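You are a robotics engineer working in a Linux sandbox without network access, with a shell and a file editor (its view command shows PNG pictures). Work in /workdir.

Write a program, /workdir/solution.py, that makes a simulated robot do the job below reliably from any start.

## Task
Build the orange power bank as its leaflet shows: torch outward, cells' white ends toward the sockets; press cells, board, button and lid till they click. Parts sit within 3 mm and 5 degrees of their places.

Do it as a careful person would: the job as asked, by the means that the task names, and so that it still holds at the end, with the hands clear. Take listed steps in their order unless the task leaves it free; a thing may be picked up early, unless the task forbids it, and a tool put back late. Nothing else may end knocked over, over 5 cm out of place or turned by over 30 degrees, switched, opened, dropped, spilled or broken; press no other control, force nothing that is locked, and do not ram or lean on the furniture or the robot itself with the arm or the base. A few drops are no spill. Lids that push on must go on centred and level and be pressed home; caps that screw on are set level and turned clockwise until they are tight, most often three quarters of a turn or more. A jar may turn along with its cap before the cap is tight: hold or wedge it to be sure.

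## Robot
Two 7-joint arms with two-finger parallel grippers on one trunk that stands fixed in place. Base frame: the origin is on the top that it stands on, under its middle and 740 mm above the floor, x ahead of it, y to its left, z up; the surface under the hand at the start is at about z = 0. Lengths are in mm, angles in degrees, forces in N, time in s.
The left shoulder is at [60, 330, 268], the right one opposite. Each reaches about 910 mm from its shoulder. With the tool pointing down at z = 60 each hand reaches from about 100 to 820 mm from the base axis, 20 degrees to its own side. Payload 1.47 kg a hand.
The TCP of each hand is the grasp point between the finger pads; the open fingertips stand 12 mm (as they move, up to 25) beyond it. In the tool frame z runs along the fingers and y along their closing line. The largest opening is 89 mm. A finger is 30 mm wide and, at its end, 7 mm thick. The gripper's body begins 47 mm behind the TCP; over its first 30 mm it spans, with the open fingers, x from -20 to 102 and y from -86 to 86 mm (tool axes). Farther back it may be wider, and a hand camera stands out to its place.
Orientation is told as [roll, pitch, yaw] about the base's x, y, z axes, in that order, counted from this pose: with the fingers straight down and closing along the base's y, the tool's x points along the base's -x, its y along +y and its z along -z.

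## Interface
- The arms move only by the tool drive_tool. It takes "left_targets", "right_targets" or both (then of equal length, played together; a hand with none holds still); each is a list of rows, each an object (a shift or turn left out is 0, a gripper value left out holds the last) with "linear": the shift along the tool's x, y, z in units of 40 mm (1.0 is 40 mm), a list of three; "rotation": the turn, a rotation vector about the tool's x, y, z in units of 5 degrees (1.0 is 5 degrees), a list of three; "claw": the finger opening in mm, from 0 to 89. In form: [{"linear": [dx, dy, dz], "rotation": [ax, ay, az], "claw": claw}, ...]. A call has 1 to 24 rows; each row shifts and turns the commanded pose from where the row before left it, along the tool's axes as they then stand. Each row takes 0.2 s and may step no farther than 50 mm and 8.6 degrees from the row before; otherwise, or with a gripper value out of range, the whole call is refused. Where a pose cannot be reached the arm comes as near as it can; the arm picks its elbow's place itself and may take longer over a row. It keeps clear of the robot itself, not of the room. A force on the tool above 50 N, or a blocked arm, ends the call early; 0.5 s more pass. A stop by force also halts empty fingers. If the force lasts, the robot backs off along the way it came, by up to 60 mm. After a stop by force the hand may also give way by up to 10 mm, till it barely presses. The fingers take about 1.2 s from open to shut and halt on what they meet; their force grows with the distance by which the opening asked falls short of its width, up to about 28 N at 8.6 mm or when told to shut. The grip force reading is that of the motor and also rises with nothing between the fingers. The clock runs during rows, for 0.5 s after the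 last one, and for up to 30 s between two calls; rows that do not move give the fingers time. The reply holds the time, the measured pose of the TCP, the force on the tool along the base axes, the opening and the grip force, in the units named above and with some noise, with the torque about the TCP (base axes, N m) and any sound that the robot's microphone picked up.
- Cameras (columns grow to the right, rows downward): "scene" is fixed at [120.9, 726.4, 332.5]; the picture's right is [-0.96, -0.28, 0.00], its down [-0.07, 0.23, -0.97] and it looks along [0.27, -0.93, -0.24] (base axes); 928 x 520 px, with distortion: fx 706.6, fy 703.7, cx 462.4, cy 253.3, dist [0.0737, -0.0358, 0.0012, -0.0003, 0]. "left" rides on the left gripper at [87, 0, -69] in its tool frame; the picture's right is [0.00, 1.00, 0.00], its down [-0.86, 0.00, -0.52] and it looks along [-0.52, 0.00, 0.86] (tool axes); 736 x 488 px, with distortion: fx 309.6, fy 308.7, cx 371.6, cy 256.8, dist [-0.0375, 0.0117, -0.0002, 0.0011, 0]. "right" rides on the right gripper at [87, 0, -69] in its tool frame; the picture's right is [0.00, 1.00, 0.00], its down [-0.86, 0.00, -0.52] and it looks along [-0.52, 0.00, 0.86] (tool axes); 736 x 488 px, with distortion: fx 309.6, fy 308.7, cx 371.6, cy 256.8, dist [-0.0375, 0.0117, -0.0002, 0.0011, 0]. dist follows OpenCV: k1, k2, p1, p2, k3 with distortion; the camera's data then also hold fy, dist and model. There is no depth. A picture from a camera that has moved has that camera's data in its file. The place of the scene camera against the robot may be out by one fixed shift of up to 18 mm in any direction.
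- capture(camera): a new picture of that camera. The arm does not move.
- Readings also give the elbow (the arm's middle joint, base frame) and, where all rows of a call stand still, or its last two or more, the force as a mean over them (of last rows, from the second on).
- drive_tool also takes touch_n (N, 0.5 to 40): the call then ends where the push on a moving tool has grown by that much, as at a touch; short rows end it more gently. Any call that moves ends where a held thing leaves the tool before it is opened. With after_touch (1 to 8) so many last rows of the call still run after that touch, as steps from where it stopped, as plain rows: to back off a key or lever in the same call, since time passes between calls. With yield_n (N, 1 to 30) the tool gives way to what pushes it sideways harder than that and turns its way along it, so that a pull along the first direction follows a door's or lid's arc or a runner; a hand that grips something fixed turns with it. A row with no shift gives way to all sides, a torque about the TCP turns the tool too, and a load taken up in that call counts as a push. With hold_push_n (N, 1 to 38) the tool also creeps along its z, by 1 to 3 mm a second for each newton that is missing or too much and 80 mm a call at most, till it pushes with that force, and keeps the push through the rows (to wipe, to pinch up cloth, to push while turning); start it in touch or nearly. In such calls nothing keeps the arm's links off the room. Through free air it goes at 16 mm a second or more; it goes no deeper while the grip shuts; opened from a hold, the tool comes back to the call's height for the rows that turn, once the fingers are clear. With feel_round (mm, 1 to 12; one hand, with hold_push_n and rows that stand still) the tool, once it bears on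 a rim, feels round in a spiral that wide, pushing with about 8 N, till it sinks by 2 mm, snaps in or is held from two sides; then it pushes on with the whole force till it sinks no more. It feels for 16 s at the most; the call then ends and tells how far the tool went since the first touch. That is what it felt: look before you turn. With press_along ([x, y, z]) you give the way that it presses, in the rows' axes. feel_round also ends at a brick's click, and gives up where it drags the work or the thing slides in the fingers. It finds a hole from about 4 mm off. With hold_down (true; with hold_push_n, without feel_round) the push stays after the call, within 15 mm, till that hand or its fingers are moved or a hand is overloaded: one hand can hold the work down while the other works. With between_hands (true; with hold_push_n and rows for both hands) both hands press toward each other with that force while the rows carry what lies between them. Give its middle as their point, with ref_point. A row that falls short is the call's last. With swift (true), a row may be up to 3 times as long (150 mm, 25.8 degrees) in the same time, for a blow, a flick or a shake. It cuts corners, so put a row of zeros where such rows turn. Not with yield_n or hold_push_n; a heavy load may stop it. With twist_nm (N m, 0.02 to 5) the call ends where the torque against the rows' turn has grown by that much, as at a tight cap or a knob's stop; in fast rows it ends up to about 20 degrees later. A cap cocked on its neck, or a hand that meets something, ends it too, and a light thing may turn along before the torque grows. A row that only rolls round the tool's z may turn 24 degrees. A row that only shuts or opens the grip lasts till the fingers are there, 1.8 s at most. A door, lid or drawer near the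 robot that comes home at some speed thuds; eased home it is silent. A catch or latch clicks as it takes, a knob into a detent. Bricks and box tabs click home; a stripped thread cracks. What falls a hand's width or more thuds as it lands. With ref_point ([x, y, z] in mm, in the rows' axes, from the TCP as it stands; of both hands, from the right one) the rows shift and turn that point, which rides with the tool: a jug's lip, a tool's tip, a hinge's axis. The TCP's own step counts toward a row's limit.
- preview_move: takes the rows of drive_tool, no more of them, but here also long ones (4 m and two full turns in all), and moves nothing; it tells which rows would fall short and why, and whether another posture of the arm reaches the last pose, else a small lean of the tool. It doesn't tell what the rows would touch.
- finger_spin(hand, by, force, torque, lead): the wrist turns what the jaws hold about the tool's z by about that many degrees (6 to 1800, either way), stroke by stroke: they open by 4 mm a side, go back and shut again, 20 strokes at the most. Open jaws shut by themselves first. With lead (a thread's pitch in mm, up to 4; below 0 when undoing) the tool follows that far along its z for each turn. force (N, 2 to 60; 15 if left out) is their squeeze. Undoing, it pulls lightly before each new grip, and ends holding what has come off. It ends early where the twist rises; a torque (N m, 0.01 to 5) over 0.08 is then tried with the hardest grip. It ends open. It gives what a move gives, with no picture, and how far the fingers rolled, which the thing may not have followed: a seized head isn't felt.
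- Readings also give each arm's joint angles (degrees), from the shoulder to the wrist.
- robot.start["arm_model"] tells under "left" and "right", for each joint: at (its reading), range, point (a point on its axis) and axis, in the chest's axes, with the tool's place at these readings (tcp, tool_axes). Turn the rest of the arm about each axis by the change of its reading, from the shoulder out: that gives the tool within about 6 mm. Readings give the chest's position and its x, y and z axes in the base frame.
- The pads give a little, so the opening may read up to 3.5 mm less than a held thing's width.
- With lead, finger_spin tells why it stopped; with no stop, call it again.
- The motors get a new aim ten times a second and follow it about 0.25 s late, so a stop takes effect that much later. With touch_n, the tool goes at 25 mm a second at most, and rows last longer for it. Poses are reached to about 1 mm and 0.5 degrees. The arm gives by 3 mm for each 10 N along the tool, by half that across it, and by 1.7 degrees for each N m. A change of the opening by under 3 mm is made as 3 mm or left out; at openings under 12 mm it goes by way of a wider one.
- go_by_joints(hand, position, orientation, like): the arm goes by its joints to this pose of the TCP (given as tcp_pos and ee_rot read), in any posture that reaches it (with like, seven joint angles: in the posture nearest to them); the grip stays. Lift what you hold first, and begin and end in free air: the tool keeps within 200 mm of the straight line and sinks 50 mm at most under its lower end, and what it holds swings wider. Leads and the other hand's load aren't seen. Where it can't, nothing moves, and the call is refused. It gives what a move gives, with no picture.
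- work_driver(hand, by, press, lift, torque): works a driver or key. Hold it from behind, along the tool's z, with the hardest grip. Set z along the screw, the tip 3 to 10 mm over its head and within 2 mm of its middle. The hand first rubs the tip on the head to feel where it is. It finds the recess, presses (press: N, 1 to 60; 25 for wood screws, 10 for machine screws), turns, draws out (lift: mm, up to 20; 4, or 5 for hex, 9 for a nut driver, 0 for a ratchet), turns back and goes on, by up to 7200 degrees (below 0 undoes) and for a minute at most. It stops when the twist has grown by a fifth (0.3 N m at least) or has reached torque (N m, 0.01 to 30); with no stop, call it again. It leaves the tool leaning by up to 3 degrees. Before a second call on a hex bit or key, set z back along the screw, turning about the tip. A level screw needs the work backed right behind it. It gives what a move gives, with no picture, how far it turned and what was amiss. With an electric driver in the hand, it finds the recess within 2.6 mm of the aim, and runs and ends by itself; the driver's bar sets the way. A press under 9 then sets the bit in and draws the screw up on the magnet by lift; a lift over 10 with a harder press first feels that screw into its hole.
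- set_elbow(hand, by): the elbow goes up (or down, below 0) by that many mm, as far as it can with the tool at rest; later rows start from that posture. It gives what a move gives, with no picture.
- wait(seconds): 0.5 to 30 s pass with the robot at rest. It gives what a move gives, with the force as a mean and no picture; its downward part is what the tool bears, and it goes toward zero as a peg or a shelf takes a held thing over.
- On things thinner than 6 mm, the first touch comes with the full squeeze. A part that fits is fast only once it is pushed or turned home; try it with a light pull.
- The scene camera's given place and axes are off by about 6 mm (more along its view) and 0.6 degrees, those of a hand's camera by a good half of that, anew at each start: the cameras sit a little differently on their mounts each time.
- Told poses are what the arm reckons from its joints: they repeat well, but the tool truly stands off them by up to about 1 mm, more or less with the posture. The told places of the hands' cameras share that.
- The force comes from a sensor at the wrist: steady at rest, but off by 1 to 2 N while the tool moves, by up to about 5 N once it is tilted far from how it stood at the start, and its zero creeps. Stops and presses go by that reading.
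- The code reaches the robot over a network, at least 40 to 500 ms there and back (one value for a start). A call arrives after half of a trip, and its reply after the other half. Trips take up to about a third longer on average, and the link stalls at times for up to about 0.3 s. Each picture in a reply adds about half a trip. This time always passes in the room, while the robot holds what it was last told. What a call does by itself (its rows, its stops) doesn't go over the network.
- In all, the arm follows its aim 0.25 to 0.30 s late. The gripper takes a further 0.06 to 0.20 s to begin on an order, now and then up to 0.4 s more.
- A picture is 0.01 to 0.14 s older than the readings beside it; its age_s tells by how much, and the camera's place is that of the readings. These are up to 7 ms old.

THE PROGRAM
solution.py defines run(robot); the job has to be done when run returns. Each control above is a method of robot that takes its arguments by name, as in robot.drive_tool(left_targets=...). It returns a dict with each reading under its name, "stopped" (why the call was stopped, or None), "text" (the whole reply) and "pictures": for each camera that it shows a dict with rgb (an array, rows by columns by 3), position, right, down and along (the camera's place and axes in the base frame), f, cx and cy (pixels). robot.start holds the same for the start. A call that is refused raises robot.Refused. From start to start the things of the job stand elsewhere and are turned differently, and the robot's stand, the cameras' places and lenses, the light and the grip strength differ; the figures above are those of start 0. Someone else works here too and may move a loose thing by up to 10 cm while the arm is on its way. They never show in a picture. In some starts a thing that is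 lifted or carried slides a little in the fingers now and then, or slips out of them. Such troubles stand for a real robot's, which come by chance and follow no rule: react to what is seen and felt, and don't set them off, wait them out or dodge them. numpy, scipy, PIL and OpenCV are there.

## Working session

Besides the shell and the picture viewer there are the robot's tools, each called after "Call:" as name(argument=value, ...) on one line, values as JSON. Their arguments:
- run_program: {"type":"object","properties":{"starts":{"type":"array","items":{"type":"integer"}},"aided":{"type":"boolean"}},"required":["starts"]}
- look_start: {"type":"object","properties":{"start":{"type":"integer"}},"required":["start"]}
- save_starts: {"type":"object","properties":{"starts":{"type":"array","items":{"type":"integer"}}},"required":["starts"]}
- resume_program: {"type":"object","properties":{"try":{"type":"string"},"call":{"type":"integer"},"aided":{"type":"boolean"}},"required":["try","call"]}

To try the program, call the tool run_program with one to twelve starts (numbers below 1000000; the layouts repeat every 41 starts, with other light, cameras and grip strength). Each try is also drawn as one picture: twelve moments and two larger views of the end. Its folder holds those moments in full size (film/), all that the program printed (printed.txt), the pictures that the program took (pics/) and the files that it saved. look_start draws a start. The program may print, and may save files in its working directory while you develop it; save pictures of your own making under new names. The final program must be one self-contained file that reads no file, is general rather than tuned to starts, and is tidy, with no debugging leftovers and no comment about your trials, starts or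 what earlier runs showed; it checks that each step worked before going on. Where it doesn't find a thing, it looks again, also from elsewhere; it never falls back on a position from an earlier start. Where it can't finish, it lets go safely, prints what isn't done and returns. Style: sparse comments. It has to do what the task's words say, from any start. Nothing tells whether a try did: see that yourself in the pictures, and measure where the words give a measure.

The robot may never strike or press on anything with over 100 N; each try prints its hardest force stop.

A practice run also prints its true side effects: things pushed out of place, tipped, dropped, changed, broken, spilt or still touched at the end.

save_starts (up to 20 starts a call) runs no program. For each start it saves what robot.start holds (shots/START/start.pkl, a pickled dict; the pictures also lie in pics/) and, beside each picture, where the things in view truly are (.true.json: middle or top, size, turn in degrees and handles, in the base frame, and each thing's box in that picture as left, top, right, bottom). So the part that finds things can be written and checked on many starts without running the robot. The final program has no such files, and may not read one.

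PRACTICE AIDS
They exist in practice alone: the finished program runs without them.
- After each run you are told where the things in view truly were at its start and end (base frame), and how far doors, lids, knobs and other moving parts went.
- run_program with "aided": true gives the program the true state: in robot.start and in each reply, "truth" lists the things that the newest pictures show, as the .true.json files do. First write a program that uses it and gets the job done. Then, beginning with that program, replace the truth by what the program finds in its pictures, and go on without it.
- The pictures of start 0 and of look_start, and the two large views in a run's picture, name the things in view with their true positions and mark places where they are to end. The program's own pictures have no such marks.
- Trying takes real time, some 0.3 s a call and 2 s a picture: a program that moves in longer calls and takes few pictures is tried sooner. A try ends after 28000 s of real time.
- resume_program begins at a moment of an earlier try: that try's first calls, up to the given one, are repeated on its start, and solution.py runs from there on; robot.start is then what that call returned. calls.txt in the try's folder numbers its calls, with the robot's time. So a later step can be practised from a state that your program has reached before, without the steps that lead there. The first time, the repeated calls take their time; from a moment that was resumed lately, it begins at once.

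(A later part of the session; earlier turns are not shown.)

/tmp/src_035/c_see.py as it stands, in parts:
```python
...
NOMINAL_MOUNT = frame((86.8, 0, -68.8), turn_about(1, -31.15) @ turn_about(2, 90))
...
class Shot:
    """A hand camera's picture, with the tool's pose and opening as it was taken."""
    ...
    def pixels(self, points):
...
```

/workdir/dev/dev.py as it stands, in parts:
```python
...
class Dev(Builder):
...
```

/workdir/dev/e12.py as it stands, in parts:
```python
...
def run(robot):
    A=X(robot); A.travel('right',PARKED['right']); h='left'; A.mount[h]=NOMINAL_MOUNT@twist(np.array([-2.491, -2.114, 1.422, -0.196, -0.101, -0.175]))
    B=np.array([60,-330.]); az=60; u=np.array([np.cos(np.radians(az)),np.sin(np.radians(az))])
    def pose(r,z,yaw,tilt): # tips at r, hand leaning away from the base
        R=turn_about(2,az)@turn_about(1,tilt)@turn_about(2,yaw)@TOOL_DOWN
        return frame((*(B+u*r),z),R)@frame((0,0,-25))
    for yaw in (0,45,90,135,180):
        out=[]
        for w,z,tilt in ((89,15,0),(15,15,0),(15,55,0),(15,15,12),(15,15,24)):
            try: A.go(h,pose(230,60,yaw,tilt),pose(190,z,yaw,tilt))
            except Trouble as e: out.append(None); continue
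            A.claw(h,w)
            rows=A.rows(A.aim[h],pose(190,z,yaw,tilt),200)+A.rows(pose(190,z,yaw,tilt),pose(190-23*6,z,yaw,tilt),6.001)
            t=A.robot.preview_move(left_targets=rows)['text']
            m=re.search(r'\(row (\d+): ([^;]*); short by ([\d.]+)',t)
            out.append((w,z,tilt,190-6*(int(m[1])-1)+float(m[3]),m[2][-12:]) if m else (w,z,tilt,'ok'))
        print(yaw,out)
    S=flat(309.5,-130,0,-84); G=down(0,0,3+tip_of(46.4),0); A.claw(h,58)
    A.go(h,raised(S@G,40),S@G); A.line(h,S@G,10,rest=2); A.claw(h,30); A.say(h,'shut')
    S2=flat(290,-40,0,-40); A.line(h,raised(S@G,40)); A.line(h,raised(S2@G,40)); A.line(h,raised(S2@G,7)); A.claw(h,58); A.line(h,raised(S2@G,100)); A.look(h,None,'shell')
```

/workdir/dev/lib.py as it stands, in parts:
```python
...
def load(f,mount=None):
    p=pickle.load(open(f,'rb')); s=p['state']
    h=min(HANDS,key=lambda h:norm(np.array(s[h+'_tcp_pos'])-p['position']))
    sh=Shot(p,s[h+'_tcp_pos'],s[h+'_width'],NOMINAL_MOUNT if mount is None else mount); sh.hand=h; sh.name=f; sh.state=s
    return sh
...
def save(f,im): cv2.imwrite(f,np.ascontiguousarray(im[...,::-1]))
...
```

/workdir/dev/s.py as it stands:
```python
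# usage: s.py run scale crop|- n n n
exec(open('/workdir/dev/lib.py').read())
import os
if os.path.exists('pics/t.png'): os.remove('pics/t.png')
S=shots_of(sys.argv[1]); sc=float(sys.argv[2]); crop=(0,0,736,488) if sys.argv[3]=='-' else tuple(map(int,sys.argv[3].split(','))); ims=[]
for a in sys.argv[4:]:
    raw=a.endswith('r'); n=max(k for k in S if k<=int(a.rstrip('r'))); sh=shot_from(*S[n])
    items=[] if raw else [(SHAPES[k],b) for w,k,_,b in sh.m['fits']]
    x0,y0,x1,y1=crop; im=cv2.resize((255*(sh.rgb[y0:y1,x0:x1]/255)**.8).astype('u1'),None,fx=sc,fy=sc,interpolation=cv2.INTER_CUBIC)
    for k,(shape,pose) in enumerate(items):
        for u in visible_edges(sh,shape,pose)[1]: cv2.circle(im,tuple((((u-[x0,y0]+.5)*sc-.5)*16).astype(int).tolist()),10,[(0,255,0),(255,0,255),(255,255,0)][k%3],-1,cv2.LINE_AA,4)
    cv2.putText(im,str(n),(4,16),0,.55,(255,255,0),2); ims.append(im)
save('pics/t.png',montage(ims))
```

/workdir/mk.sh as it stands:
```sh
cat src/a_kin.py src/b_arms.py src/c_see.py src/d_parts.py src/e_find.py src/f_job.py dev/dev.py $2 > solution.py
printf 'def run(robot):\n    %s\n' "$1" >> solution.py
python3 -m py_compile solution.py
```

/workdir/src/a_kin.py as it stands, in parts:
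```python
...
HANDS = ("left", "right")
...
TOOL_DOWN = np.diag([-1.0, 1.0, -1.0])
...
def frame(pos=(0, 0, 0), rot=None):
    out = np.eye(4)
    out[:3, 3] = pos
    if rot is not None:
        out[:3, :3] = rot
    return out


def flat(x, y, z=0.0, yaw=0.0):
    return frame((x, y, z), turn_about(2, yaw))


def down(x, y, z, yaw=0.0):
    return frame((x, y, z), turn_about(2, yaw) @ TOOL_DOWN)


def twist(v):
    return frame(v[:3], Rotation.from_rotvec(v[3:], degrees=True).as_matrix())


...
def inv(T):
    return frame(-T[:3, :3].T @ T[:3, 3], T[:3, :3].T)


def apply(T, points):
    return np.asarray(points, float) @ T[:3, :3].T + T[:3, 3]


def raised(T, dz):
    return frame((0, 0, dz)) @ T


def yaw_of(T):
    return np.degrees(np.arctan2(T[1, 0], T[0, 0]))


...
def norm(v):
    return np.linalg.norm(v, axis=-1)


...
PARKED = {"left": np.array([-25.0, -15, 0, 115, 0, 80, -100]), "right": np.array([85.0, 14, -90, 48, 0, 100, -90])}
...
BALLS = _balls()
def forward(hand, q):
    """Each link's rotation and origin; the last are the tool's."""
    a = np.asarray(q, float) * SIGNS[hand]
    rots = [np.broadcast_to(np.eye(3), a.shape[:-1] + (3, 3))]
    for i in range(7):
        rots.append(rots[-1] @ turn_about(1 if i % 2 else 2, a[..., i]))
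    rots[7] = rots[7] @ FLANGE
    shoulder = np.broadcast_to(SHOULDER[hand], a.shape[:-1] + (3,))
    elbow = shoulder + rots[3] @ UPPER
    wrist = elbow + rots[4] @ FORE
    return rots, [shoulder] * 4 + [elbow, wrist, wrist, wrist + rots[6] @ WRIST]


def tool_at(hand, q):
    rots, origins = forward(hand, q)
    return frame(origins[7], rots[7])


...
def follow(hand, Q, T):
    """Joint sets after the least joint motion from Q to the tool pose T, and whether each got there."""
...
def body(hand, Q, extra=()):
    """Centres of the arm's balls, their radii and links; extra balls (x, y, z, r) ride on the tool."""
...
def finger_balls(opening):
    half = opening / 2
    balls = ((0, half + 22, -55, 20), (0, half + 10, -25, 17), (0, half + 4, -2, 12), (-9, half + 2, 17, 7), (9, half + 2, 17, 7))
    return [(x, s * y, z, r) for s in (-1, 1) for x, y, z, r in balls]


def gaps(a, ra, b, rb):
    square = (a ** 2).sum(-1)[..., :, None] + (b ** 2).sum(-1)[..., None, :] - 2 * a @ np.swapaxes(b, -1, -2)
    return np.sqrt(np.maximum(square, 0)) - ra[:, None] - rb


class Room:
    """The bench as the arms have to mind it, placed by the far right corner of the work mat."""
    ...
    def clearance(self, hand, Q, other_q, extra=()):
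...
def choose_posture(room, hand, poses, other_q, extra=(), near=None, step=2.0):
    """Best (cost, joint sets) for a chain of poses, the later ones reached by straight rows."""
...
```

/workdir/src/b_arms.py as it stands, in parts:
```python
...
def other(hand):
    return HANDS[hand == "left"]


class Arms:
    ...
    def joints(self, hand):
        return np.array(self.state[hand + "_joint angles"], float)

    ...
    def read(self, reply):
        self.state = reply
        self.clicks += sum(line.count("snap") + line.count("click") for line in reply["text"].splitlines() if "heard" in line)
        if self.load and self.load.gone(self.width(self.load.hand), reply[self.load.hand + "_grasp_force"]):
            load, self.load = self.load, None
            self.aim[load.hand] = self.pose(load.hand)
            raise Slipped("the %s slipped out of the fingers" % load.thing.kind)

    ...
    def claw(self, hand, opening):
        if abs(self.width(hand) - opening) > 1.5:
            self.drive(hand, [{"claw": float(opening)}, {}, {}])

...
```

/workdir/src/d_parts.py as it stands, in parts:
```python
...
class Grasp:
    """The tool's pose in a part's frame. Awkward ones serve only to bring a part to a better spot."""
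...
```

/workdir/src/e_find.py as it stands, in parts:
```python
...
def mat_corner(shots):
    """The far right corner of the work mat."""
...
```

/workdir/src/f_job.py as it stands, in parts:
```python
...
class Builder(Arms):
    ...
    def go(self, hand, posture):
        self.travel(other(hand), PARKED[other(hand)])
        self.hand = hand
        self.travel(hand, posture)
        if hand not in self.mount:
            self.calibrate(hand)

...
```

```bash
cd /workdir && grep -E "^#(41[2-4]|43[2-3]|44[4-5]|45[3-4]) " runs/038_start15/log.txt | sed -E 's/ +/ /g; s/ M=\[[^]]*\]//; s/ F=\[[^]]*\]//' | cut -c1-420; awk '/^#455 /,/^>> #464/' runs/038_start15/log.txt | sed -E 's/ +/ /g; s/ M=\[[^]]*\]//; s/ F=\[[^]]*\]//; s/([0-9]\.[0-9])[0-9]+/\1/g' | cut -c1-230 | head -24
```

```text
#412 go_by_joints right {} t=577.0 p=[517.6, -270.2, 666.4] r=[32.1, -14.1, -95.0] w=88.7 g=0.1 q=[84.7, 11.2, -84.0, 48.2, -5.6, 99.9, -87.6] dq=6.0
#413 go_by_joints left {} t=579.1 p=[160.0, -265.2, 72.3] r=[0.2, 32.0, -33.4] w=18.0 g=0.0 q=[61.9, 63.6, 24.0, 49.2, 0.3, 93.5, -135.8] dq=0.3
#414 preview_move left {} ["left hand would fall short: row 2, 3 (row 2: the arm would meet the robot's body; short by 12.0 mm and 0.0 degrees; no clear posture reaches the last pose from here; it does with the tool turned by [-11.0, 7.0, 8.0] degrees about the base axes)"]
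#432 go_by_joints left {} t=610.5 p=[150.2, -257.8, 70.0] r=[0.1, -0.5, -93.8] w=18.0 g=0.1 q=[86.9, 34.1, -6.7, 97.0, 5.0, 48.6, 164.3] dq=0.7
#433 preview_move left {} ["left hand would fall short: row 2, 3 (row 2: the arm would meet the robot's body; short by 4.0 mm and 0.0 degrees; no clear posture reaches the last pose from here; it does with the tool turned by [1.0, 15.0, 0.0] degrees about the base axes)"]
#444 go_by_joints left {} t=631.6 p=[163.0, -263.3, 80.9] r=[0.0, -17.0, 145.9] w=18.0 g=0.0 q=[64.7, 46.3, 16.7, 74.8, -0.4, 72.6, 43.8] dq=0.6
#445 preview_move left {} ["left hand would fall short: row 3, 4 (row 3: the arm would meet the robot's body; short by 13.0 mm and 0.0 degrees; no clear posture reaches the last pose from here; it does with the tool turned by [-3.0, 14.0, 3.0] degrees about the base axes)"]
#453 go_by_joints left {} t=650.0 p=[157.8, -261.6, 72.7] r=[0.4, 17.5, -32.6] w=18.0 g=0.0 q=[64.9, 46.6, 16.8, 75.8, 0.0, 71.6, -134.6] dq=0.7
#454 preview_move left {} ["left hand would fall short: row 2, 3 (row 2: the arm would meet the robot's body; short by 14.0 mm and 0.0 degrees; no clear posture reaches the last pose from here; it does with the tool turned by [-3.0, 14.0, 3.0] degrees about the base axes)"]
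#455 go_by_joints left {} t=655.4 p=[520.9, 82.1, 229.7] r=[4.9, 4.9, 34.7] w=18.0 g=0.0 q=[19.5, 15.8, 9.1, 95.7, -0.3, 75.3, -117.0] dq=0.7
#456 go_by_joints left {} t=657.4 p=[422.7, 499.9, 334.0] r=[-0.1, 0.2, 105.4] w=18.0 g=0.1 q=[-23.9, -15.2, -1.1, 115.3, -0.1, 79.9, -99.6] dq=1.1
#457 go_by_joints right {} t=664.3 p=[357.8, 29.2, 288.0] r=[7.8, 3.0, 9.3] w=88.7 g=0.1 q=[31.1, -4.5, 14.9, 112.6, 9.8, 69.7, -146.4] dq=1.5
REFUSED go_by_joints {'hand': 'right', 'position': [160.0, -264.8, 72.2], 'orientation': [-0.0, 31.9, -33.6], 'like': [-4.1, -37.0, 5.8, 177.2, 21.9, 69.0, -160.0]} it found no way there; nothing moved
#458 go_by_joints right {} t=667.0 p=[309.6, -168.5, 176.8] r=[2.4, 16.8, -10.8] w=88.7 g=0.1 q=[13.1, -20.9, 10.8, 144.9, 16.0, 69.4, -153.6] dq=0.4
REFUSED go_by_joints {'hand': 'right', 'position': [160.0, -264.8, 72.2], 'orientation': [-0.0, 31.9, -33.6], 'like': [-4.1, -37.0, 5.8, 177.2, 21.9, 69.0, -160.0]} it found no way there; nothing moved
#459 go_by_joints right {} t=668.6 p=[242.9, -234.1, 123.0] r=[1.0, 24.4, -22.1] w=88.7 g=0.0 q=[5.9, -28.6, 6.7, 161.0, 18.5, 68.9, -156.4] dq=1.6
REFUSED go_by_joints {'hand': 'right', 'position': [160.0, -264.8, 72.2], 'orientation': [-0.0, 31.9, -33.6], 'like': [-4.1, -37.0, 5.8, 177.2, 21.9, 69.0, -160.0]} it found no way there; nothing moved
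#460 go_by_joints right {} t=670.0 p=[203.0, -253.3, 97.9] r=[0.8, 28.0, -27.7] w=88.7 g=0.1 q=[1.7, -33.2, 5.5, 169.3, 20.0, 68.8, -157.9] dq=0.8
REFUSED go_by_joints {'hand': 'right', 'position': [160.0, -264.8, 72.2], 'orientation': [-0.0, 31.9, -33.6], 'like': [-4.1, -37.0, 5.8, 177.2, 21.9, 69.0, -160.0]} it found no way there; nothing moved
REFUSED go_by_joints {'hand': 'right', 'position': [160.0, -264.8, 72.2], 'orientation': [-0.0, 31.9, -33.6], 'like': [-4.1, -37.0, 5.8, 177.2, 21.9, 69.0, -160.0]} it found no way there; nothing moved
#461 go_by_joints right {} t=672.3 p=[181.7, -260.5, 85.1] r=[0.3, 30.2, -30.6] w=88.7 g=0.0 q=[0.4, -34.8, 3.8, 173.2, 19.9, 68.7, -158.2] dq=1.9
REFUSED go_by_joints {'hand': 'right', 'position': [160.0, -264.8, 72.2], 'orientation': [-0.0, 31.9, -33.6], 'like': [-4.1, -37.0, 5.8, 177.2, 21.9, 69.0, -160.0]} it found no way there; nothing moved
REFUSED go_by_joints {'hand': 'right', 'position': [170.6, -262.8, 78.6], 'orientation': [0.1, 31.1, -32.0], 'like': [-1.8, -35.9, 4.8, 175.2, 20.9, 68.8, -159.1]} it found no way there; nothing moved
REFUSED go_by_joints {'hand': 'right', 'position': [175.9, -261.6, 81.8], 'orientation': [0.1, 30.6, -31.2], 'like': [-0.7, -35.3, 4.3, 174.2, 20.4, 68.7, -158.6]} it found no way there; nothing moved
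REFUSED go_by_joints {'hand': 'right', 'position': [160.0, -264.8, 72.2], 'orientation': [-0.0, 31.9, -33.6], 'like': [-4.1, -37.0, 5.8, 177.2, 21.9, 69.0, -160.0]} it found no way there; nothing moved
REFUSED go_by_joints {'hand': 'right', 'position': [170.6, -262.8, 78.6], 'orientation': [0.1, 31.1, -32.0], 'like': [-1.8, -35.9, 4.8, 175.2, 20.9, 68.8, -159.1]} it found no way there; nothing moved
REFUSED go_by_joints {'hand': 'right', 'position': [175.9, -261.6, 81.8], 'orientation': [0.1, 30.6, -31.2], 'like': [-0.7, -35.3, 4.3, 174.2, 20.4, 68.7, -158.6]} it found no way there; nothing moved
#462 go_by_joints right {} t=674.7 p=[179.0, -261.1, 83.5] r=[0.3, 30.2, -30.6] w=88.7 g=0.1 q=[0.3, -35.2, 3.7, 173.7, 19.9, 68.6, -158.3] dq=0.5
REFUSED go_by_joints {'hand': 'right', 'position': [175.9, -261.6, 81.8], 'orientation': [0.1, 30.6, -31.2], 'like': [-0.7, -35.3, 4.3, 174.2, 20.4, 68.7, -158.6]} it found no way there; nothing moved
#463 go_by_joints right {} t=676.1 p=[179.4, -260.8, 95.8] r=[0.3, 30.1, -30.6] w=88.7 g=0.1 q=[1.8, -38.0, 1.5, 172.9, 18.1, 71.7, -156.4] dq=2.0
REFUSED go_by_joints {'hand': 'right', 'position': [160.0, -264.8, 72.2], 'orientation': [-0.0, 31.9, -33.6], 'like': [-4.1, -37.0, 5.8, 177.2, 21.9, 69.0, -160.0]} it found no way there; nothing moved
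REFUSED go_by_joints {'hand': 'right', 'position': [170.1, -262.8, 83.9], 'orientation': [0.1, 31.0, -32.0], 'like': [-1.1, -37.5, 3.6, 175.0, 20.0, 70.3, -158.2]} it found no way there; nothing moved
REFUSED go_by_joints {'hand': 'right', 'position': [174.9, -261.9, 89.9], 'orientation': [0.2, 30.5, -31.2], 'like': [0.3, -37.7, 2.5, 173.9, 19.0, 71.0, -157.3]} it found no way there; nothing moved
```

```bash
cd /workdir && cat > dev/x5.py <<'E'
def probe(robot):
    B=Dev(robot); out=[]; rng=np.random.default_rng(1)
    for h,x,y,yaw in [('left',190,-240,-90),('left',190,-240,0),('left',170,-150,180),('left',170,-150,90),('left',170,0,-90),('left',170,0,180),('left',230,250,0),
                      ('right',250,-280,0),('right',250,-330,180),('right',230,-430,90),('right',200,-180,-90),('right',170,-30,180),('right',180,100,90),('right',200,-520,0)]:
        T=down(x,y,85,yaw); cost,chain=choose_posture(B.room,h,[T],PARKED[other(h)],finger_balls(20),B.joints(h),4.0)
        if not chain: print('none',h,x,y,yaw); continue
        B.mount[h]=NOMINAL_MOUNT
        try: B.claw(h,20); B.go(h,chain[0])
        except Barred: print('barred',h,x,y,yaw); continue
        for k in range(16):
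            a=rng.uniform(80,280); d=np.array([np.cos(np.radians(a)),np.sin(np.radians(a)),rng.uniform(-0.4,0.1)])*140
            goal=frame(d)@B.aim[h]@twist(np.r_[0,0,0,rng.normal(0,6),rng.normal(0,12),rng.normal(0,15)])
            rows=B.rows(B.aim[h],goal,norm(d)/23.9)
            t=B.robot.preview_move(**{h+'_targets':rows})['text']
            out.append((h,B.joints(h),B.joints(other(h)),B.aim[h],rows,t))
    pickle.dump(out,open('prev.pkl','wb')); B.go(h,PARKED[h])
E
sh mk.sh 'probe(robot)' dev/x5.py
```

```text
(no output)
```

Call:
run_program(starts=[15])

```text
start 15: the program ran to its end; ended at 131 s after 208 calls; force stops 2, the hardest at 77 N; side effects: none; picture: runs/039_start15/film.png
truly, at the start (base frame, mm): orange bank shell middle [125.0, -138.0, 6.0], turned -100.0 degrees; white torch plate middle [241.0, -241.0, 15.0], turned -90.0 degrees; blue contact plate middle [241.0, -279.0, 15.0], turned -90.0 degrees; black socket plate middle [241.0, -317.0, 15.0], turned -90.0 degrees; grey foam pad middle [324.0, -378.0, 15.0], turned -107.0 degrees; grey foam pad middle [384.0, -396.0, 15.0], turned -107.0 degrees; green battery cell middle [201.0, -22.0, 9.0], turned 83.0 degrees; green battery cell middle [231.0, -166.0, 9.0], turned -116.0 degrees; green battery cell middle [303.0, 133.0, 9.0], turned -50.0 degrees; green battery cell middle [372.0, -154.0, 9.0], turned 55.0 degrees; red power board middle [428.0, -259.0, 17.0], turned -120.0 degrees; yellow push button middle [149.0, -258.0, 7.0], turned 1.0 degrees; orange bank lid middle [405.0, -41.0, 7.0], turned 5.0 degrees; leaflet middle [620.0, -115.0, 133.0], turned -92.0 degrees; power board rest middle [429.0, -258.0, 7.0], turned -120.0 degrees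; white cell rest middle [305.0, 45.0, 3.0], turned -90.0 degrees
truly, at the end (base frame, mm): orange bank shell middle [125.0, -138.0, 6.0], turned -100.0 degrees; white torch plate middle [241.0, -241.0, 15.0], turned -90.0 degrees; blue contact plate middle [241.0, -279.0, 15.0], turned -90.0 degrees; black socket plate middle [241.0, -317.0, 15.0], turned -90.0 degrees; grey foam pad middle [324.0, -378.0, 15.0], turned -107.0 degrees; grey foam pad middle [384.0, -396.0, 15.0], turned -107.0 degrees; green battery cell middle [201.0, -22.0, 9.0], turned 83.0 degrees; green battery cell middle [231.0, -166.0, 9.0], turned -116.0 degrees; green battery cell middle [303.0, 133.0, 9.0], turned -50.0 degrees; green battery cell middle [372.0, -154.0, 9.0], turned 55.0 degrees; red power board middle [428.0, -259.0, 17.0], turned -120.0 degrees; yellow push button middle [149.0, -258.0, 7.0], turned 1.0 degrees; orange bank lid middle [383.0, -41.0, 7.0], turned 2.0 degrees; leaflet middle [619.0, 450.0, 133.0], turned -90.0 degrees
none left 230 250 0
none right 230 -430 90
none right 200 -520 0
```

```bash
cd /workdir && grep -B3 -E "^#.*stopped" runs/039_start15/log.txt | sed -E 's/ +/ /g; s/ M=\[[^]]*\]//' | cut -c1-330; cat > dev/p1.py <<'E'
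import sys,pickle,re,collections
src=open('/workdir/src/a_kin.py').read(); exec(src)
np.set_printoptions(precision=1,suppress=True,linewidth=200)
out=pickle.load(open('/workdir/runs/039_start15/prev.pkl','rb'))
print(collections.Counter(re.sub(r'[\d.]+','N',re.search(r'row \d+: ([^;]*)',t)[1]) if 'short' in t else 'ok' for *_,t in out))
for h,q,oq,T,rows,t in out:
    m=re.search(r'row (\d+): ([^;]*)',t); n=int(m[1]) if m else len(rows); Q=q
    if m and 'body' not in m[2] and 'other' not in m[2] and 'itself' not in m[2]: continue
    for r in rows[:n]:
        T=T@twist(np.r_[40*np.array(r['linear']),5*np.array(r['rotation'])]); Q,ok=follow(h,Q,T)
    P,R,L=body(h,Q,finger_balls(20)); P=P[0]; res=[]
    for name,c in (('mast',(0,0)),('rb',(60,-330)),('lb',(60,330))):
        d=norm(P[:,:2]-c)-R; d[L<2]=1e3
        if name!='mast': d[P[:,2]>330]=1e3; d[(L<4)&(name[0]==h[0])]=1e3
        i=np.argmin(d); res.append('%s %3.0f L%d z%3.0f'%(name,d[i],L[i],P[i,2]))
    if m: print(h[0],'row',n,m[2][15:35],T[:3,3],'yaw %4.0f'%yaw_of(T@frame(rot=TOOL_DOWN)),' | '.join(r for r in res if int(r.split()[1])<170))
E
python3 dev/p1.py | awk 'NR%2==1' | head -70
```

```text
#115 go_by_joints left {} t=76.3 p=[423.7, 499.9, 334.8] r=[0.1, 0.0, 105.2] F=[-0.1, -0.1, 0.2] w=19.6 g=0.1 q=[-23.9, -15.0, -0.9, 114.9, -0.3, 80.1, -99.6] dq=1.1
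#116 go_by_joints right {} t=81.4 p=[609.8, -103.0, 471.3] r=[31.3, 0.2, -66.5] F=[-0.8, 1.4, -0.5] w=19.6 g=0.2 q=[85.4, 3.6, -65.8, 87.4, 5.8, 59.9, -94.4] dq=3.9
#117 go_by_joints right {} t=83.6 p=[657.9, -197.5, 290.4] r=[20.4, -58.4, -36.6] F=[-0.2, 2.0, -1.4] w=19.6 g=0.1 q=[94.4, 28.6, -90.2, 124.1, -59.1, -0.6, -75.9] dq=1.7
#118 go_by_joints right {} t=85.0 p=[640.6, -200.2, 288.5] r=[15.2, -60.0, -26.0] F=[-2.3, 3.0, 2.2] w=15.7 g=0.4 q=[97.4, 33.5, -97.3, 127.8, -63.9, -11.0, -75.4] dq=57.7 ['stopped (right hand): the force on the tool passed its limit at 73 N (the readings are from after the stop); the commanded pose is now the measured one']
ODD #118 go_by_joints right ['stopped (right hand): the force on the tool passed its limit at 73 N (the readings are from after the stop); the commanded pose is now the measured one']
#119 go_by_joints right {} t=86.3 p=[624.0, -205.5, 289.6] r=[11.1, -59.9, -17.8] F=[-2.0, 3.3, 4.8] w=14.0 g=4.0 q=[98.9, 36.0, -102.6, 130.0, -69.4, -18.7, -74.5] dq=52.2 ['stopped (right hand): the force on the tool passed its limit at 77 N (the readings are from after the stop); the commanded pose is now the measured one']
Counter({'ok': 100, "the arm would meet the robot's body": 52, 'the arm would meet the other arm': 21, 'joint N, N at its end (N is at the shoulder)': 2, 'joint N at its end (N is at the shoulder)': 1})
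l row 13 eet the other arm [ 116.9 -219.9   86.1] yaw  -92 mast  47 L4 z481 | rb  62 L7 z199
l row 15 eet the other arm [ 103.7 -225.9   55.9] yaw  -88 mast  31 L4 z461 | rb  62 L7 z175
l row 8 eet the other arm [ 157. -273.   79.] yaw  -91 mast  51 L4 z490 | rb  52 L7 z153
l row 8 eet the other arm [ 143.4 -241.8   83.9] yaw  -94 mast  49 L4 z505 | rb  64 L7 z197
l row 9 eet the robot's body [ 172.9 -289.7   86.6] yaw  -88 mast  61 L4 z492 | rb  58 L7 z161
l row 7 eet the other arm [ 156.4 -263.2   87.4] yaw  -88 mast  47 L4 z500 | rb  58 L7 z160
l row 13 eet the robot's body [ 116.3 -222.    87.6] yaw  -10 mast  72 L4 z481 | rb  58 L7 z162
l row 5 eet the other arm [ 179.  -267.    83.9] yaw   -8 mast  91 L4 z490 | rb  58 L7 z158
l row 4 eet the robot's body [ 168.  -247.7   86.4] yaw    3 mast  81 L4 z505 | rb  59 L7 z158
l row 13 eet the other arm [ 118.6 -214.5   65.9] yaw    3 mast  43 L4 z469 | rb  61 L7 z138
l row 15 eet the other arm [ 156.3 -236.4   50.7] yaw  172 mast  22 L4 z466 | rb  59 L7 z122
l row 10 eet the robot's body [ 119.6 -179.3   79.4] yaw   88 mast  62 L4 z453 | rb  61 L7 z149
l row 18 eet the robot's body [  65.7 -137.5   47.8] yaw   83 mast  35 L4 z451 | rb  69 L7 z 93
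l row 23 eet the robot's body [ 168.6 -284.2   54.8] yaw   88 mast  88 L4 z479 | rb  62 L7 z128
l row 16 eet the other arm [ 169.  -243.3   77.9] yaw   98 mast  70 L4 z497 | rb  65 L6 z328
l row 17 eet the robot's body [71.1 -7.7 69.1] yaw  -84 mast   4 L7 z145 | lb 163 L5 z314
l row 18 eet the robot's body [68.3 26.2 49.4] yaw -105 mast  20 L7 z166 | lb 167 L6 z287
l row 17 eet the robot's body [71.2  8.1 77. ] yaw  -96 mast   0 L7 z151
l row 17 eet the robot's body [ 73.2 -21.5  88.5] yaw  178 mast -27 L6 z332
r row 6 eet the robot's body [ 230.5 -309.1   71.4] yaw   -2 mast 100 L3 z460 | rb  70 L7 z148
r row 8 eet the robot's body [ 237.4 -324.9   69.6] yaw   -4 mast 112 L3 z465 | rb  72 L7 z143
r row 6 eet the robot's body [ 217.4 -292.8   83.7] yaw    6 mast  78 L3 z457 | rb  61 L7 z162
r row 4 eet the robot's body [ 235.3 -298.1   77.7] yaw   -0 mast  75 L3 z457 | rb  71 L7 z146
r row 10 eet the robot's body [ 191.9 -335.1   77.5] yaw  174 mast  87 L3 z489 | rb  56 L7 z188
r row 21 eet the robot's body [ 143.6 -269.3   59.5] yaw -176 mast  26 L4 z316 | rb  75 L7 z147
r row 12 eet the robot's body [ 185.  -356.1   86.3] yaw -178 mast 135 L3 z522 | rb  59 L7 z197
r row 16 eet the robot's body [ 153.1 -260.7   89.3] yaw  -90 mast 104 L3 z476 | rb  57 L7 z165
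r row 15 eet the robot's body [ 112.7 -174.9   65.7] yaw  -91 mast 135 L4 z455 | rb  69 L6 z310
r row 14 eet the robot's body [ 160.2 -251.3   64. ] yaw  -80 mast 121 L3 z480 | rb  60 L7 z136
r row 17 eet the robot's body [ 128.6 -248.8   47.1] yaw  -75 mast 101 L4 z452 | rb  59 L7 z124
r row 23 eet the robot's body [58.1 44.  54.2] yaw -166 mast  31 L7 z173
r row 22 eet the robot's body [51.5 19.4 88.7] yaw  166 mast  29 L7 z 77
r row 14 eet the other arm [120.5 155.9  56.7] yaw   87 mast  50 L4 z475 | lb 118 L7 z166
r row 16 eet the other arm [154.1 189.7  79.1] yaw   92 mast  52 L4 z483 | lb 110 L7 z194
r row 16 eet the other arm [147.8 187.6  57. ] yaw  102 mast  53 L4 z469 | lb 104 L7 z172
r row 18 eet the robot's body [117.7  15.4  55.6] yaw   48 mast  44 L6 z305
```

```bash
cd /workdir && ls runs/039_start15/film; grep -E "^#(119|12[0-4]) " runs/039_start15/log.txt | sed -E 's/ +/ /g; s/ M=\[[^]]*\]//' | cut -c1-230; python3 -c "
from PIL import Image
import glob
f=sorted(glob.glob('/workdir/runs/039_start15/film/*.png')); print(f)
im=[Image.open(x).convert('RGB') for x in f[7:9]]
w,h=im[0].size; o=Image.new('RGB',(2*w,h)); [o.paste(i,(k*w,0)) for k,i in enumerate(im)]; o.thumbnail((1400,800)); o.save('/workdir/pics/t.png')"
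```

```text
00_0s.png
01_16s.png
02_28s.png
03_39s.png
04_49s.png
05_62s.png
06_67s.png
07_81s.png
08_97s.png
09_110s.png
10_123s.png
11_131s.png
#119 go_by_joints right {} t=86.3 p=[624.0, -205.5, 289.6] r=[11.1, -59.9, -17.8] F=[-2.0, 3.3, 4.8] w=14.0 g=4.0 q=[98.9, 36.0, -102.6, 130.0, -69.4, -18.7, -74.5] dq=52.2 ['stopped (right hand): the force on the tool passed its 
#120 go_by_joints right {} t=88.3 p=[249.6, -280.6, 84.4] r=[0.2, -0.5, 0.0] F=[0.1, 0.2, -0.5] w=20.3 g=0.2 q=[100.6, 52.1, -111.4, 161.4, -122.0, -60.5, -59.8] dq=1.4
#121 preview_move right {} ["right hand would fall short: row 6, 7, 8, 9, 10, 11, 12, 13, 14, 15, 16, 17, 18, 19, 20, 21, 22, 23, 24 (row 6: the arm would meet the robot's body; short by 6.0 mm and 1.0 degrees; no clear posture re
#122 preview_move right {} ['every row is in reach']
#123 preview_move right {} ['every row is in reach']
#124 preview_move right {} ["right hand would fall short: row 6, 7, 8, 9, 10, 11, 12, 13, 14, 15, 16, 17, 18, 19, 20, 21, 22, 23, 24 (row 6: the arm would meet the robot's body; short by 6.0 mm and 1.0 degrees; no clear posture re
['/workdir/runs/039_start15/film/00_0s.png', '/workdir/runs/039_start15/film/01_16s.png', '/workdir/runs/039_start15/film/02_28s.png', '/workdir/runs/039_start15/film/03_39s.png', '/workdir/runs/039_start15/film/04_49s.png', '/workdir/runs/039_start15/film/05_62s.png', '/workdir/runs/039_start15/film/06_67s.png', '/workdir/runs/039_start15/film/07_81s.png', '/workdir/runs/039_start15/film/08_97s.png', '/workdir/runs/039_start15/film/09_110s.png', '/workdir/runs/039_start15/film/10_123s.png', '/workdir/runs/039_start15/film/11_131s.png']
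```

View /workdir/pics/t.png

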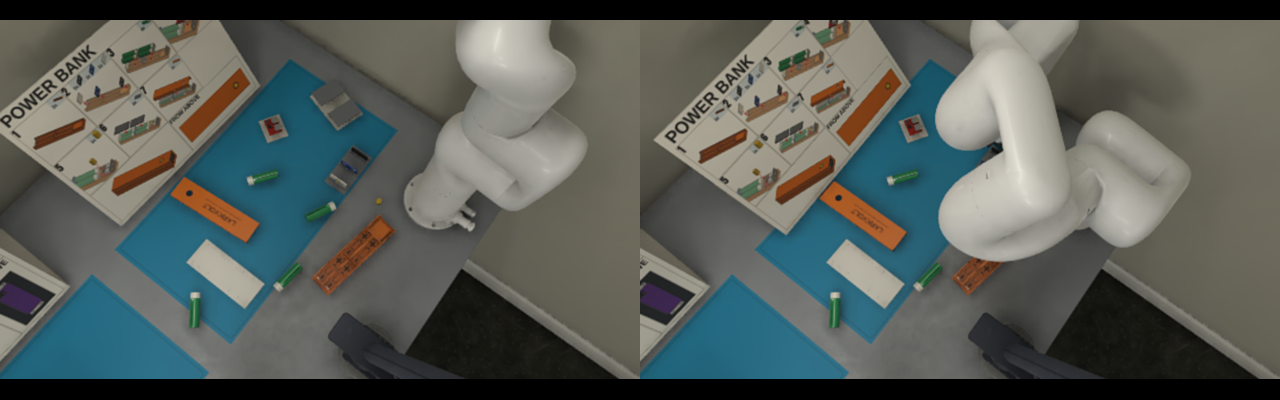

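```bash
cd /workdir && cat dev/lib.py | head -30; cat > dev/p2.py <<'E'
import pickle,json
for f in 'a_kin b_arms c_see d_parts e_find f_job'.split(): exec(open('/workdir/src/%s.py'%f).read())
np.set_printoptions(precision=1,suppress=True,linewidth=200)
start=pickle.load(open('/workdir/shots/15/start.pkl','rb'))
shots=[Shot(start["pictures"][h], start[h + "_tcp_pos"], start[h + "_width"], NOMINAL_MOUNT) for h in HANDS]
c=mat_corner(shots); print(c); room=Room(np.array(c)-[6,0])
a=np.array([94.4, 28.6, -90.2, 124.1, -59.1, -0.6, -75.9]); b=np.array([100.6, 52.1, -111.4, 161.4, -122.0, -60.5, -59.8])
for q in np.linspace(a,b,9):
    P,R,L=body('right',q,finger_balls(20)); P=P[0]; d=np.maximum(0.812*(room.front+18-P[:,0])+0.583*P[:,2],P[:,2]-266)-R; i=np.argmin(d)
    print(tool_at('right',q)[:3,3],room.clearance('right',q,PARKED['left'],finger_balls(20)),d[i].round(),L[i],P[i])
t=json.load(open('/workdir/shots/15/pics/000_scene.true.json'))
for x in (t if isinstance(t,list) else t['things']):
    if 'leaflet' in x['name']: print(x)
E
ls shots | tr '\n' ' '; python3 dev/p2.py
```

```text
import pickle,glob,json,sys,time
for f in ('a_kin','c_see','d_parts'): exec(open(f'/workdir/src/{f}.py').read())
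np.set_printoptions(precision=2,suppress=True,linewidth=200)
def load(f,mount=None):
    p=pickle.load(open(f,'rb')); s=p['state']
    h=min(HANDS,key=lambda h:norm(np.array(s[h+'_tcp_pos'])-p['position']))
    sh=Shot(p,s[h+'_tcp_pos'],s[h+'_width'],NOMINAL_MOUNT if mount is None else mount); sh.hand=h; sh.name=f; sh.state=s
    return sh
def ortho(shot,T,x,y,z,res):
    a,b=np.meshgrid(np.arange(x[0],x[1],res)+res/2,np.arange(y[1],y[0],-res)-res/2)
    uv=shot.pixels(apply(T,np.stack([a,b,a*0+z],-1))).astype('f4')
    return np.clip(cv2.remap(shot.rgb,uv,None,cv2.INTER_CUBIC),0,255).astype('u1')
def save(f,im): cv2.imwrite(f,np.ascontiguousarray(im[...,::-1]))
def grid(im,x,y,res,step=10):
    im=np.ascontiguousarray(im)
    for v in np.arange(np.ceil(x[0]/step)*step,x[1],step):
        c=int((v-x[0])/res); cv2.line(im,(c,0),(c,8),(255,255,0)); cv2.putText(im,'%d'%v,(c-8,22),0,.4,(255,255,0))
        for w in np.arange(np.ceil(y[0]/step)*step,y[1],step): cv2.circle(im,(c,int((y[1]-w)/res)),1,(255,255,0),-1)
    for w in np.arange(np.ceil(y[0]/step)*step,y[1],step):
        r=int((y[1]-w)/res); cv2.line(im,(0,r),(8,r),(255,255,0)); cv2.putText(im,'%d'%w,(10,r+4),0,.4,(255,255,0))
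    return im
def overlay(shot,items,sc=3,crop=None,gam=1.0):
    pts=[]
    for shape,pose in items:
        i,uv,n,rim=visible_edges(shot,shape,pose); pts.append(uv)
    al=np.vstack(pts)
    if crop is None: crop=np.r_[np.maximum(al.min(0)-15,0),np.minimum(al.max(0)+15,shot.size)].astype(int)
    x0,y0,x1,y1=crop
    im=cv2.resize((255*(shot.rgb[y0:y1,x0:x1]/255)**gam).astype('u1'),None,fx=sc,fy=sc,interpolation=cv2.INTER_CUBIC)
    for k,uv in enumerate(pts):
0 1 10 11 12 13 14 15 16 17 18 19 2 3 4 5 6 7 8 9 (np.float64(508.0), np.float64(-424.0))
[ 657.7 -197.4  290. ] [30.4] 30.0 7 [ 672.2 -186.8  276.2]
[ 632.4 -202.4  252.5] [29.8] 30.0 7 [ 644.8 -191.5  237. ]
[ 598.4 -210.7  213.9] [35.5] 36.0 7 [ 619.1 -201.8  211. ]
[ 555.8 -222.   176.6] [47.8] 48.0 7 [ 575.3 -211.9  170.9]
[ 505.  -235.7  143.1] [69.1] 69.0 7 [ 523.  -224.7  134.7]
[ 447.2 -250.3  115.9] [66.] 100.0 7 [ 463.2 -238.7  104.8]
[ 383.9 -263.8   96.4] [56.5] 141.0 7 [ 397.8 -252.    83. ]
[ 317.2 -274.5   85.9] [47.6] 189.0 7 [ 329.5 -286.6   71.1]
[ 249.7 -280.7   84.5] [33.7] 244.0 7 [ 258.9 -292.7   67.6]
{'name': 'leaflet', 'centre': [620.0, -115.0, 133.0], 'size': [420.0, 193.0, 265.0], 'yaw': -92.0, 'tilt': 0, 'foot_top_z': [0.0, 265.0], 'box': [-20, -21, 378, 276]}
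```

```bash
cd /workdir && cat > dev/p3.py <<'E'
import pickle,json
for f in 'a_kin b_arms c_see d_parts e_find f_job'.split(): exec(open('/workdir/src/%s.py'%f).read())
start=pickle.load(open('/workdir/shots/15/start.pkl','rb')); ims=[]
for cam in ('scene','left'):
    p=start['pictures'][cam]; s=Shot(p,(0,0,0),0,NOMINAL_MOUNT); s.camera=frame(p['position'],np.array([p['right'],p['down'],p['along']]).T)
    im=np.ascontiguousarray(p['rgb']).copy()
    for cy in (-115,450):
      for y in (-210,210):
        for top,c in ((193,(255,0,0)),(134,(0,255,0))):
            T=flat(620,cy,0,-2*(cy<0)); P=apply(T,np.linspace((-96.5,y,0),(-96.5+top,y,265),30))
            for u,v in s.pixels(P): cv2.circle(im,(int(u),int(v)),1,c,-1)
    ims.append(cv2.resize(im,None,fx=480/im.shape[0],fy=480/im.shape[0]))
cv2.imwrite('/workdir/pics/t.png',np.hstack(ims)[...,::-1])
E
python3 dev/p3.py
```

```text
(no output)
```

View /workdir/pics/t.png

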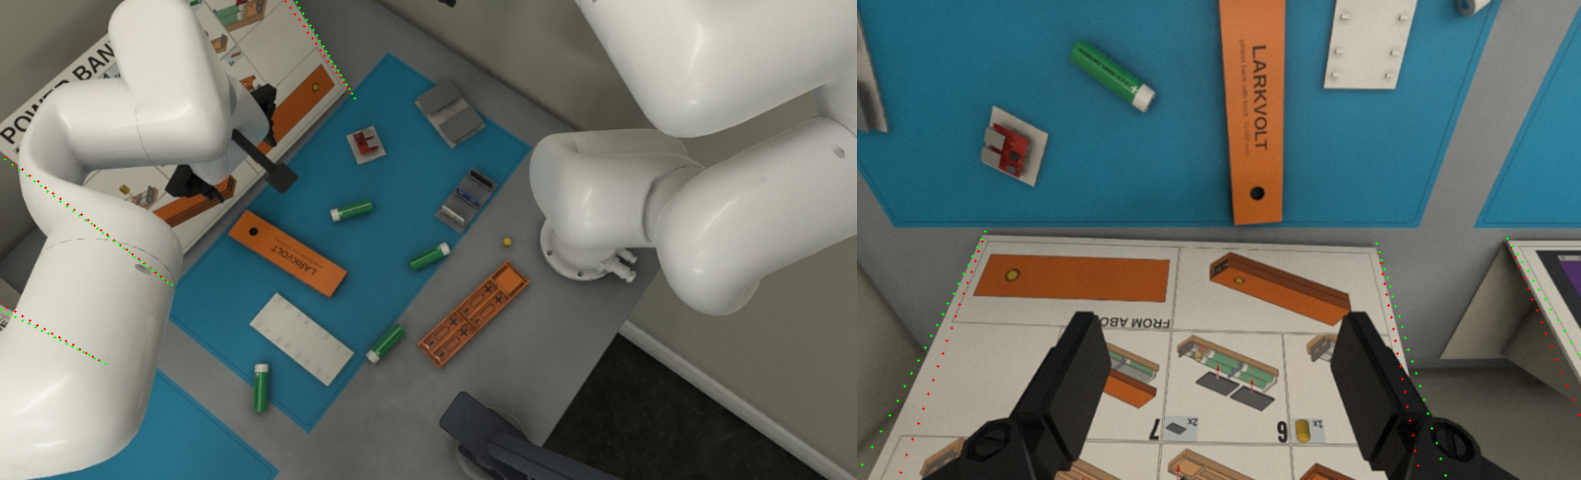

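```bash
cd /workdir && cat > dev/p4.py <<'E'
import pickle,re,glob
exec(open('/workdir/src/a_kin.py').read())
np.set_printoptions(precision=0,suppress=True,linewidth=200)
room=Room((800,-900)); room.left=2000
def worst(h,Q,oq,w):
    P,R,L=body(h,Q,finger_balls(w)); O,Ro,Lo=body(HANDS[h=='left'],oq,finger_balls(89)); P=P[0];O=O[0]
    F=np.vstack([O,room.MAST[:,:3],P[L<3]]); RF=np.r_[Ro,room.MAST[:,3],R[L<3]]; name=['o%d'%l for l in Lo]+['mast']*len(room.MAST)+['s%d'%l for l in L[L<3]]
    G=gaps(P,R,F,RF); G[L<2]=1e3; G[np.ix_(L<5,np.arange(len(F))>=len(O)+len(room.MAST))]=1e3
    i,j=np.unravel_index(np.argmin(G),G.shape); return G[i,j],'L%d-%s'%(L[i],name[j]),i,F[j][2]
for q,dz in (([61.9,63.6,24.0,49.2,0.3,93.5,-135.8],28),([86.9,34.1,-6.7,97.0,5.0,48.6,164.3],28),([64.7,46.3,16.7,74.8,-0.4,72.6,43.8],31),([64.9,46.6,16.8,75.8,0.0,71.6,-134.6],28)):
    Q,ok=follow('left',q,raised(tool_at('left',np.array(q)),-dz)); print(worst('left',Q,PARKED['right'],18),room.clearance('left',Q,PARKED['right'],finger_balls(18)))
print(worst('right',np.array([[0.3,-35.2,3.7,173.7,19.9,68.6,-158.3]]),PARKED['left'],89))
out=pickle.load(open('/workdir/runs/039_start15/prev.pkl','rb')); D=collections.defaultdict(list); OK=collections.defaultdict(list)
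for h,q,oq,T,rows,t in out:
    m=re.search(r'row (\d+): ([^;]*)',t); n=int(m[1]) if m else len(rows); Q=q
    if m and 'meet' not in m[2]: continue
    for r in rows[:n]:
        T=T@twist(np.r_[40*np.array(r['linear']),5*np.array(r['rotation'])]); Q,ok=follow(h,Q,T)
    g,name,i,z=worst(h,Q,oq,20); (D if m else OK)[name].append(round(g))
for k in sorted(D): print(k,sorted(D[k]),'ok',sorted(OK[k])[:8])
E
python3 dev/p4.py
```

```text
(np.float64(27.018197216811785), 'L7-o0', np.int64(71), np.float64(110.5)) [25.]
(np.float64(8.277109266624933), 'L7-o0', np.int64(71), np.float64(110.5)) [6.]
(np.float64(18.074024719019988), 'L7-o0', np.int64(68), np.float64(110.5)) [16.]
(np.float64(12.962438421341872), 'L7-o0', np.int64(71), np.float64(110.5)) [11.]
(np.float64(26.205037489713504), 'L7-s0', np.int64(81), np.float64(83.0))
L4-mast [-4, -1, 1, 5, 7] ok [-54, -53, -11, -3, 10, 13, 23, 28]
L5-s2 [36] ok [39, 48, 57, 60, 66, 71]
L6-mast [-52, -36] ok [-30, -25, -19, -18, -18, -17, -15, -14]
L6-o2 [0, 1, 2, 5, 7, 13, 15] ok []
L6-s1 [20, 23, 24] ok [19]
L7-mast [-26, -22, -22, -19, -19, -16, -13, -13, -8, -4, 0, 5] ok [-28, -19, -17, -14, -7, -5, -1, 0]
L7-o0 [-5, -5, -3, -3, -2, 1, 2, 2, 3, 4, 4, 4, 4, 4, 5, 5, 5, 5, 6, 7, 7, 10, 13, 15] ok [3, 17, 36]
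L7-o1 [18] ok []
L7-s0 [-1, 3, 4, 5, 6, 6, 7, 8, 9, 10, 11, 13, 13, 13, 14, 14, 15, 16] ok [29, 54, 61, 68, 85, 89, 109, 117]
```

```bash
cd /workdir && cat >> dev/p4.py <<'E'
print('----')
for i in range(60,len(BALLS)): print(i,BALLS[i],end='; ')
print()
rows_=[]
for h,q,oq,T,rows,t in out:
    m=re.search(r'row (\d+): ([^;]*)',t); n=int(m[1]) if m else len(rows); Q=q
    if not m or 'meet' not in m[2]: continue
    for r in rows[:n]:
        T=T@twist(np.r_[40*np.array(r['linear']),5*np.array(r['rotation'])]); Q,ok=follow(h,Q,T)
    g,name,i,z=worst(h,Q,oq,20)
    if name in('L7-o0','L7-s0'):
        c=apply(inv(T),[60,-330,T[2,3]+70]); rows_.append((np.degrees(np.arctan2(c[1],c[0])),g,i,T[2,3],h[0],np.hypot(c[0],c[1]),m[2][19:25]))
for r in sorted(rows_): print('dir %4.0f gap %3.0f ball %d z %3.0f %s dist %3.0f %s'%r)
E
python3 dev/p4.py | sed -n '/----/,$p'
```

```text
----
60 [  6. -76.   0.  67.  40.]; 61 [  6. -76.   0.  90.  40.]; 62 [   7.    0.  -22. -125.   35.]; 63 [   7.    0.  -22. -105.   35.]; 64 [  7.   0. -22. -85.  35.]; 65 [   7.    0.   22. -125.   35.]; 66 [   7.    0.   22. -105.   35.]; 67 [  7.   0.  22. -85.  35.]; 68 [  7.   0. -48. -75.  22.]; 69 [  7.   0. -16. -75.  22.]; 70 [  7.   0.  16. -75.  22.]; 71 [  7.   0.  48. -75.  22.]; 72 [  7.  87.   0. -72.  21.]; 73 [   7.   40.    0. -112.   10.]; 74 [   7.   55.    0. -100.   10.]; 75 [  7.  70.   0. -88.  10.]; 76 [   7.  -42.    0. -115.   24.]; 
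dir -162 gap  11 ball 76 z  86 r dist 124 the ro
dir -153 gap  15 ball 76 z  86 l dist 122 the ot
dir -147 gap  14 ball 76 z  68 r dist 117 the ro
dir -132 gap  -1 ball 68 z  54 r dist 106 the ro
dir -127 gap   4 ball 68 z  47 r dist 113 the ro
dir -124 gap   5 ball 68 z  89 r dist 114 the ro
dir -124 gap   4 ball 71 z  87 l dist 115 the ot
dir -121 gap  -3 ball 71 z  79 l dist 111 the ot
dir -120 gap  -2 ball 71 z  69 l dist 114 the ro
dir -118 gap   3 ball 68 z  64 r dist 121 the ro
dir -117 gap  -5 ball 71 z  79 l dist 113 the ot
dir -112 gap   1 ball 71 z  80 l dist 121 the ro
dir -111 gap   4 ball 71 z  87 l dist 122 the ro
dir -109 gap   6 ball 68 z  49 r dist 125 the ro
dir -105 gap  -3 ball 71 z  74 l dist 120 the ro
dir  -70 gap   5 ball 71 z  88 l dist 123 the ro
dir  -62 gap   4 ball 71 z  66 l dist 122 the ot
dir  -55 gap   3 ball 71 z  68 l dist 117 the ro
dir  -40 gap   2 ball 72 z  71 l dist 122 the ot
dir  -39 gap   5 ball 72 z  88 l dist 126 the ot
dir  -34 gap   4 ball 72 z  86 l dist 135 the ro
dir  -34 gap   4 ball 72 z  84 l dist 134 the ot
dir  -31 gap   2 ball 72 z  78 l dist 139 the ro
dir  -23 gap  10 ball 72 z  71 r dist 160 the ro
dir  -20 gap   8 ball 72 z  81 r dist 163 the ro
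dir  -17 gap  13 ball 72 z  75 r dist 170 the ro
dir  -11 gap  13 ball 72 z  81 r dist 173 the ro
dir  -11 gap  14 ball 72 z  78 r dist 176 the ro
dir   -9 gap  13 ball 72 z  71 r dist 175 the ro
dir   -7 gap   7 ball 72 z  84 r dist 166 the ro
dir   -6 gap  15 ball 72 z  70 r dist 179 the ro
dir   19 gap   5 ball 72 z  79 l dist 159 the ro
dir   19 gap  10 ball 72 z  91 l dist 163 the ro
dir   40 gap   5 ball 72 z  55 l dist 128 the ro
dir   42 gap   7 ball 72 z  84 l dist 122 the ro
dir   60 gap  13 ball 68 z  78 l dist 129 the ot
dir   60 gap   6 ball 68 z  55 l dist 122 the ro
dir   95 gap  -5 ball 68 z  70 l dist 121 the ro
dir  140 gap   7 ball 64 z  81 l dist 107 the ot
dir  154 gap  16 ball 76 z  77 r dist 124 the ro
dir  178 gap   6 ball 76 z  77 r dist 125 the ro
dir  180 gap   9 ball 76 z  70 r dist 128 the ro
```

```bash
cd /workdir && cat > dev/p5.py <<'E'
exec(open('/workdir/dev/p4.py').read().split('for q,dz')[0])
for f in 'b_arms c_see d_parts'.split(): exec(open('/workdir/src/%s.py'%f).read())
room=Room((503,-424))
for pos in ((149,-258),(64,-243),(140,-330),(130,-400)):
  res=[]
  for h in HANDS:
    for yaw in range(0,360,30):
        for lean in (0,-18,18,-32,32,-45,45):
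            T=flat(*pos,0,yaw)@Grasp(12.2,2.5,0,0,lean).pose
            c,ch=choose_posture(room,h,[raised(T,42),T],PARKED[HANDS[h=='left']],finger_balls(20),None,4.0)
            if ch: res.append((round(min(worst(h,q[None],PARKED[HANDS[h=='left']],20)[0] for q in ch)),h[0],yaw,lean,round(c)))
  print(pos,sorted(res,reverse=True)[:12])
E
python3 dev/p5.py
```

```text
(149, -258) [(43, 'r', 60, 45, 19), (43, 'r', 30, 45, 16), (43, 'l', 60, 45, 30), (43, 'l', 30, 45, 8), (42, 'r', 0, 45, 20), (42, 'l', 0, 45, 10), (41, 'r', 90, 45, 26), (41, 'l', 90, 45, 11), (39, 'r', 330, 45, 29), (38, 'r', 210, -18, 47), (38, 'l', 210, -18, 10), (37, 'r', 240, -18, 48)]
(64, -243) [(15, 'r', 120, 45, 93), (15, 'r', 90, 45, 101), (15, 'r', 60, 45, 72), (15, 'l', 120, 45, 114), (15, 'l', 90, 45, 128), (15, 'l', 60, 45, 74), (13, 'r', 30, 45, 89), (13, 'l', 30, 45, 83), (12, 'r', 150, 45, 91), (12, 'l', 150, 45, 96), (11, 'r', 270, -18, 122), (11, 'l', 270, -18, 86)]
(140, -330) [(9, 'r', 0, 45, 87), (9, 'l', 0, 45, 93), (8, 'r', 330, 45, 103), (8, 'r', 30, 45, 98), (8, 'l', 30, 45, 89)]
(130, -400) [(26, 'r', 0, 45, 37), (23, 'r', 30, 45, 53), (23, 'l', 30, 45, 42), (21, 'r', 180, -18, 145), (13, 'r', 30, 32, 112), (13, 'l', 30, 32, 73)]
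```

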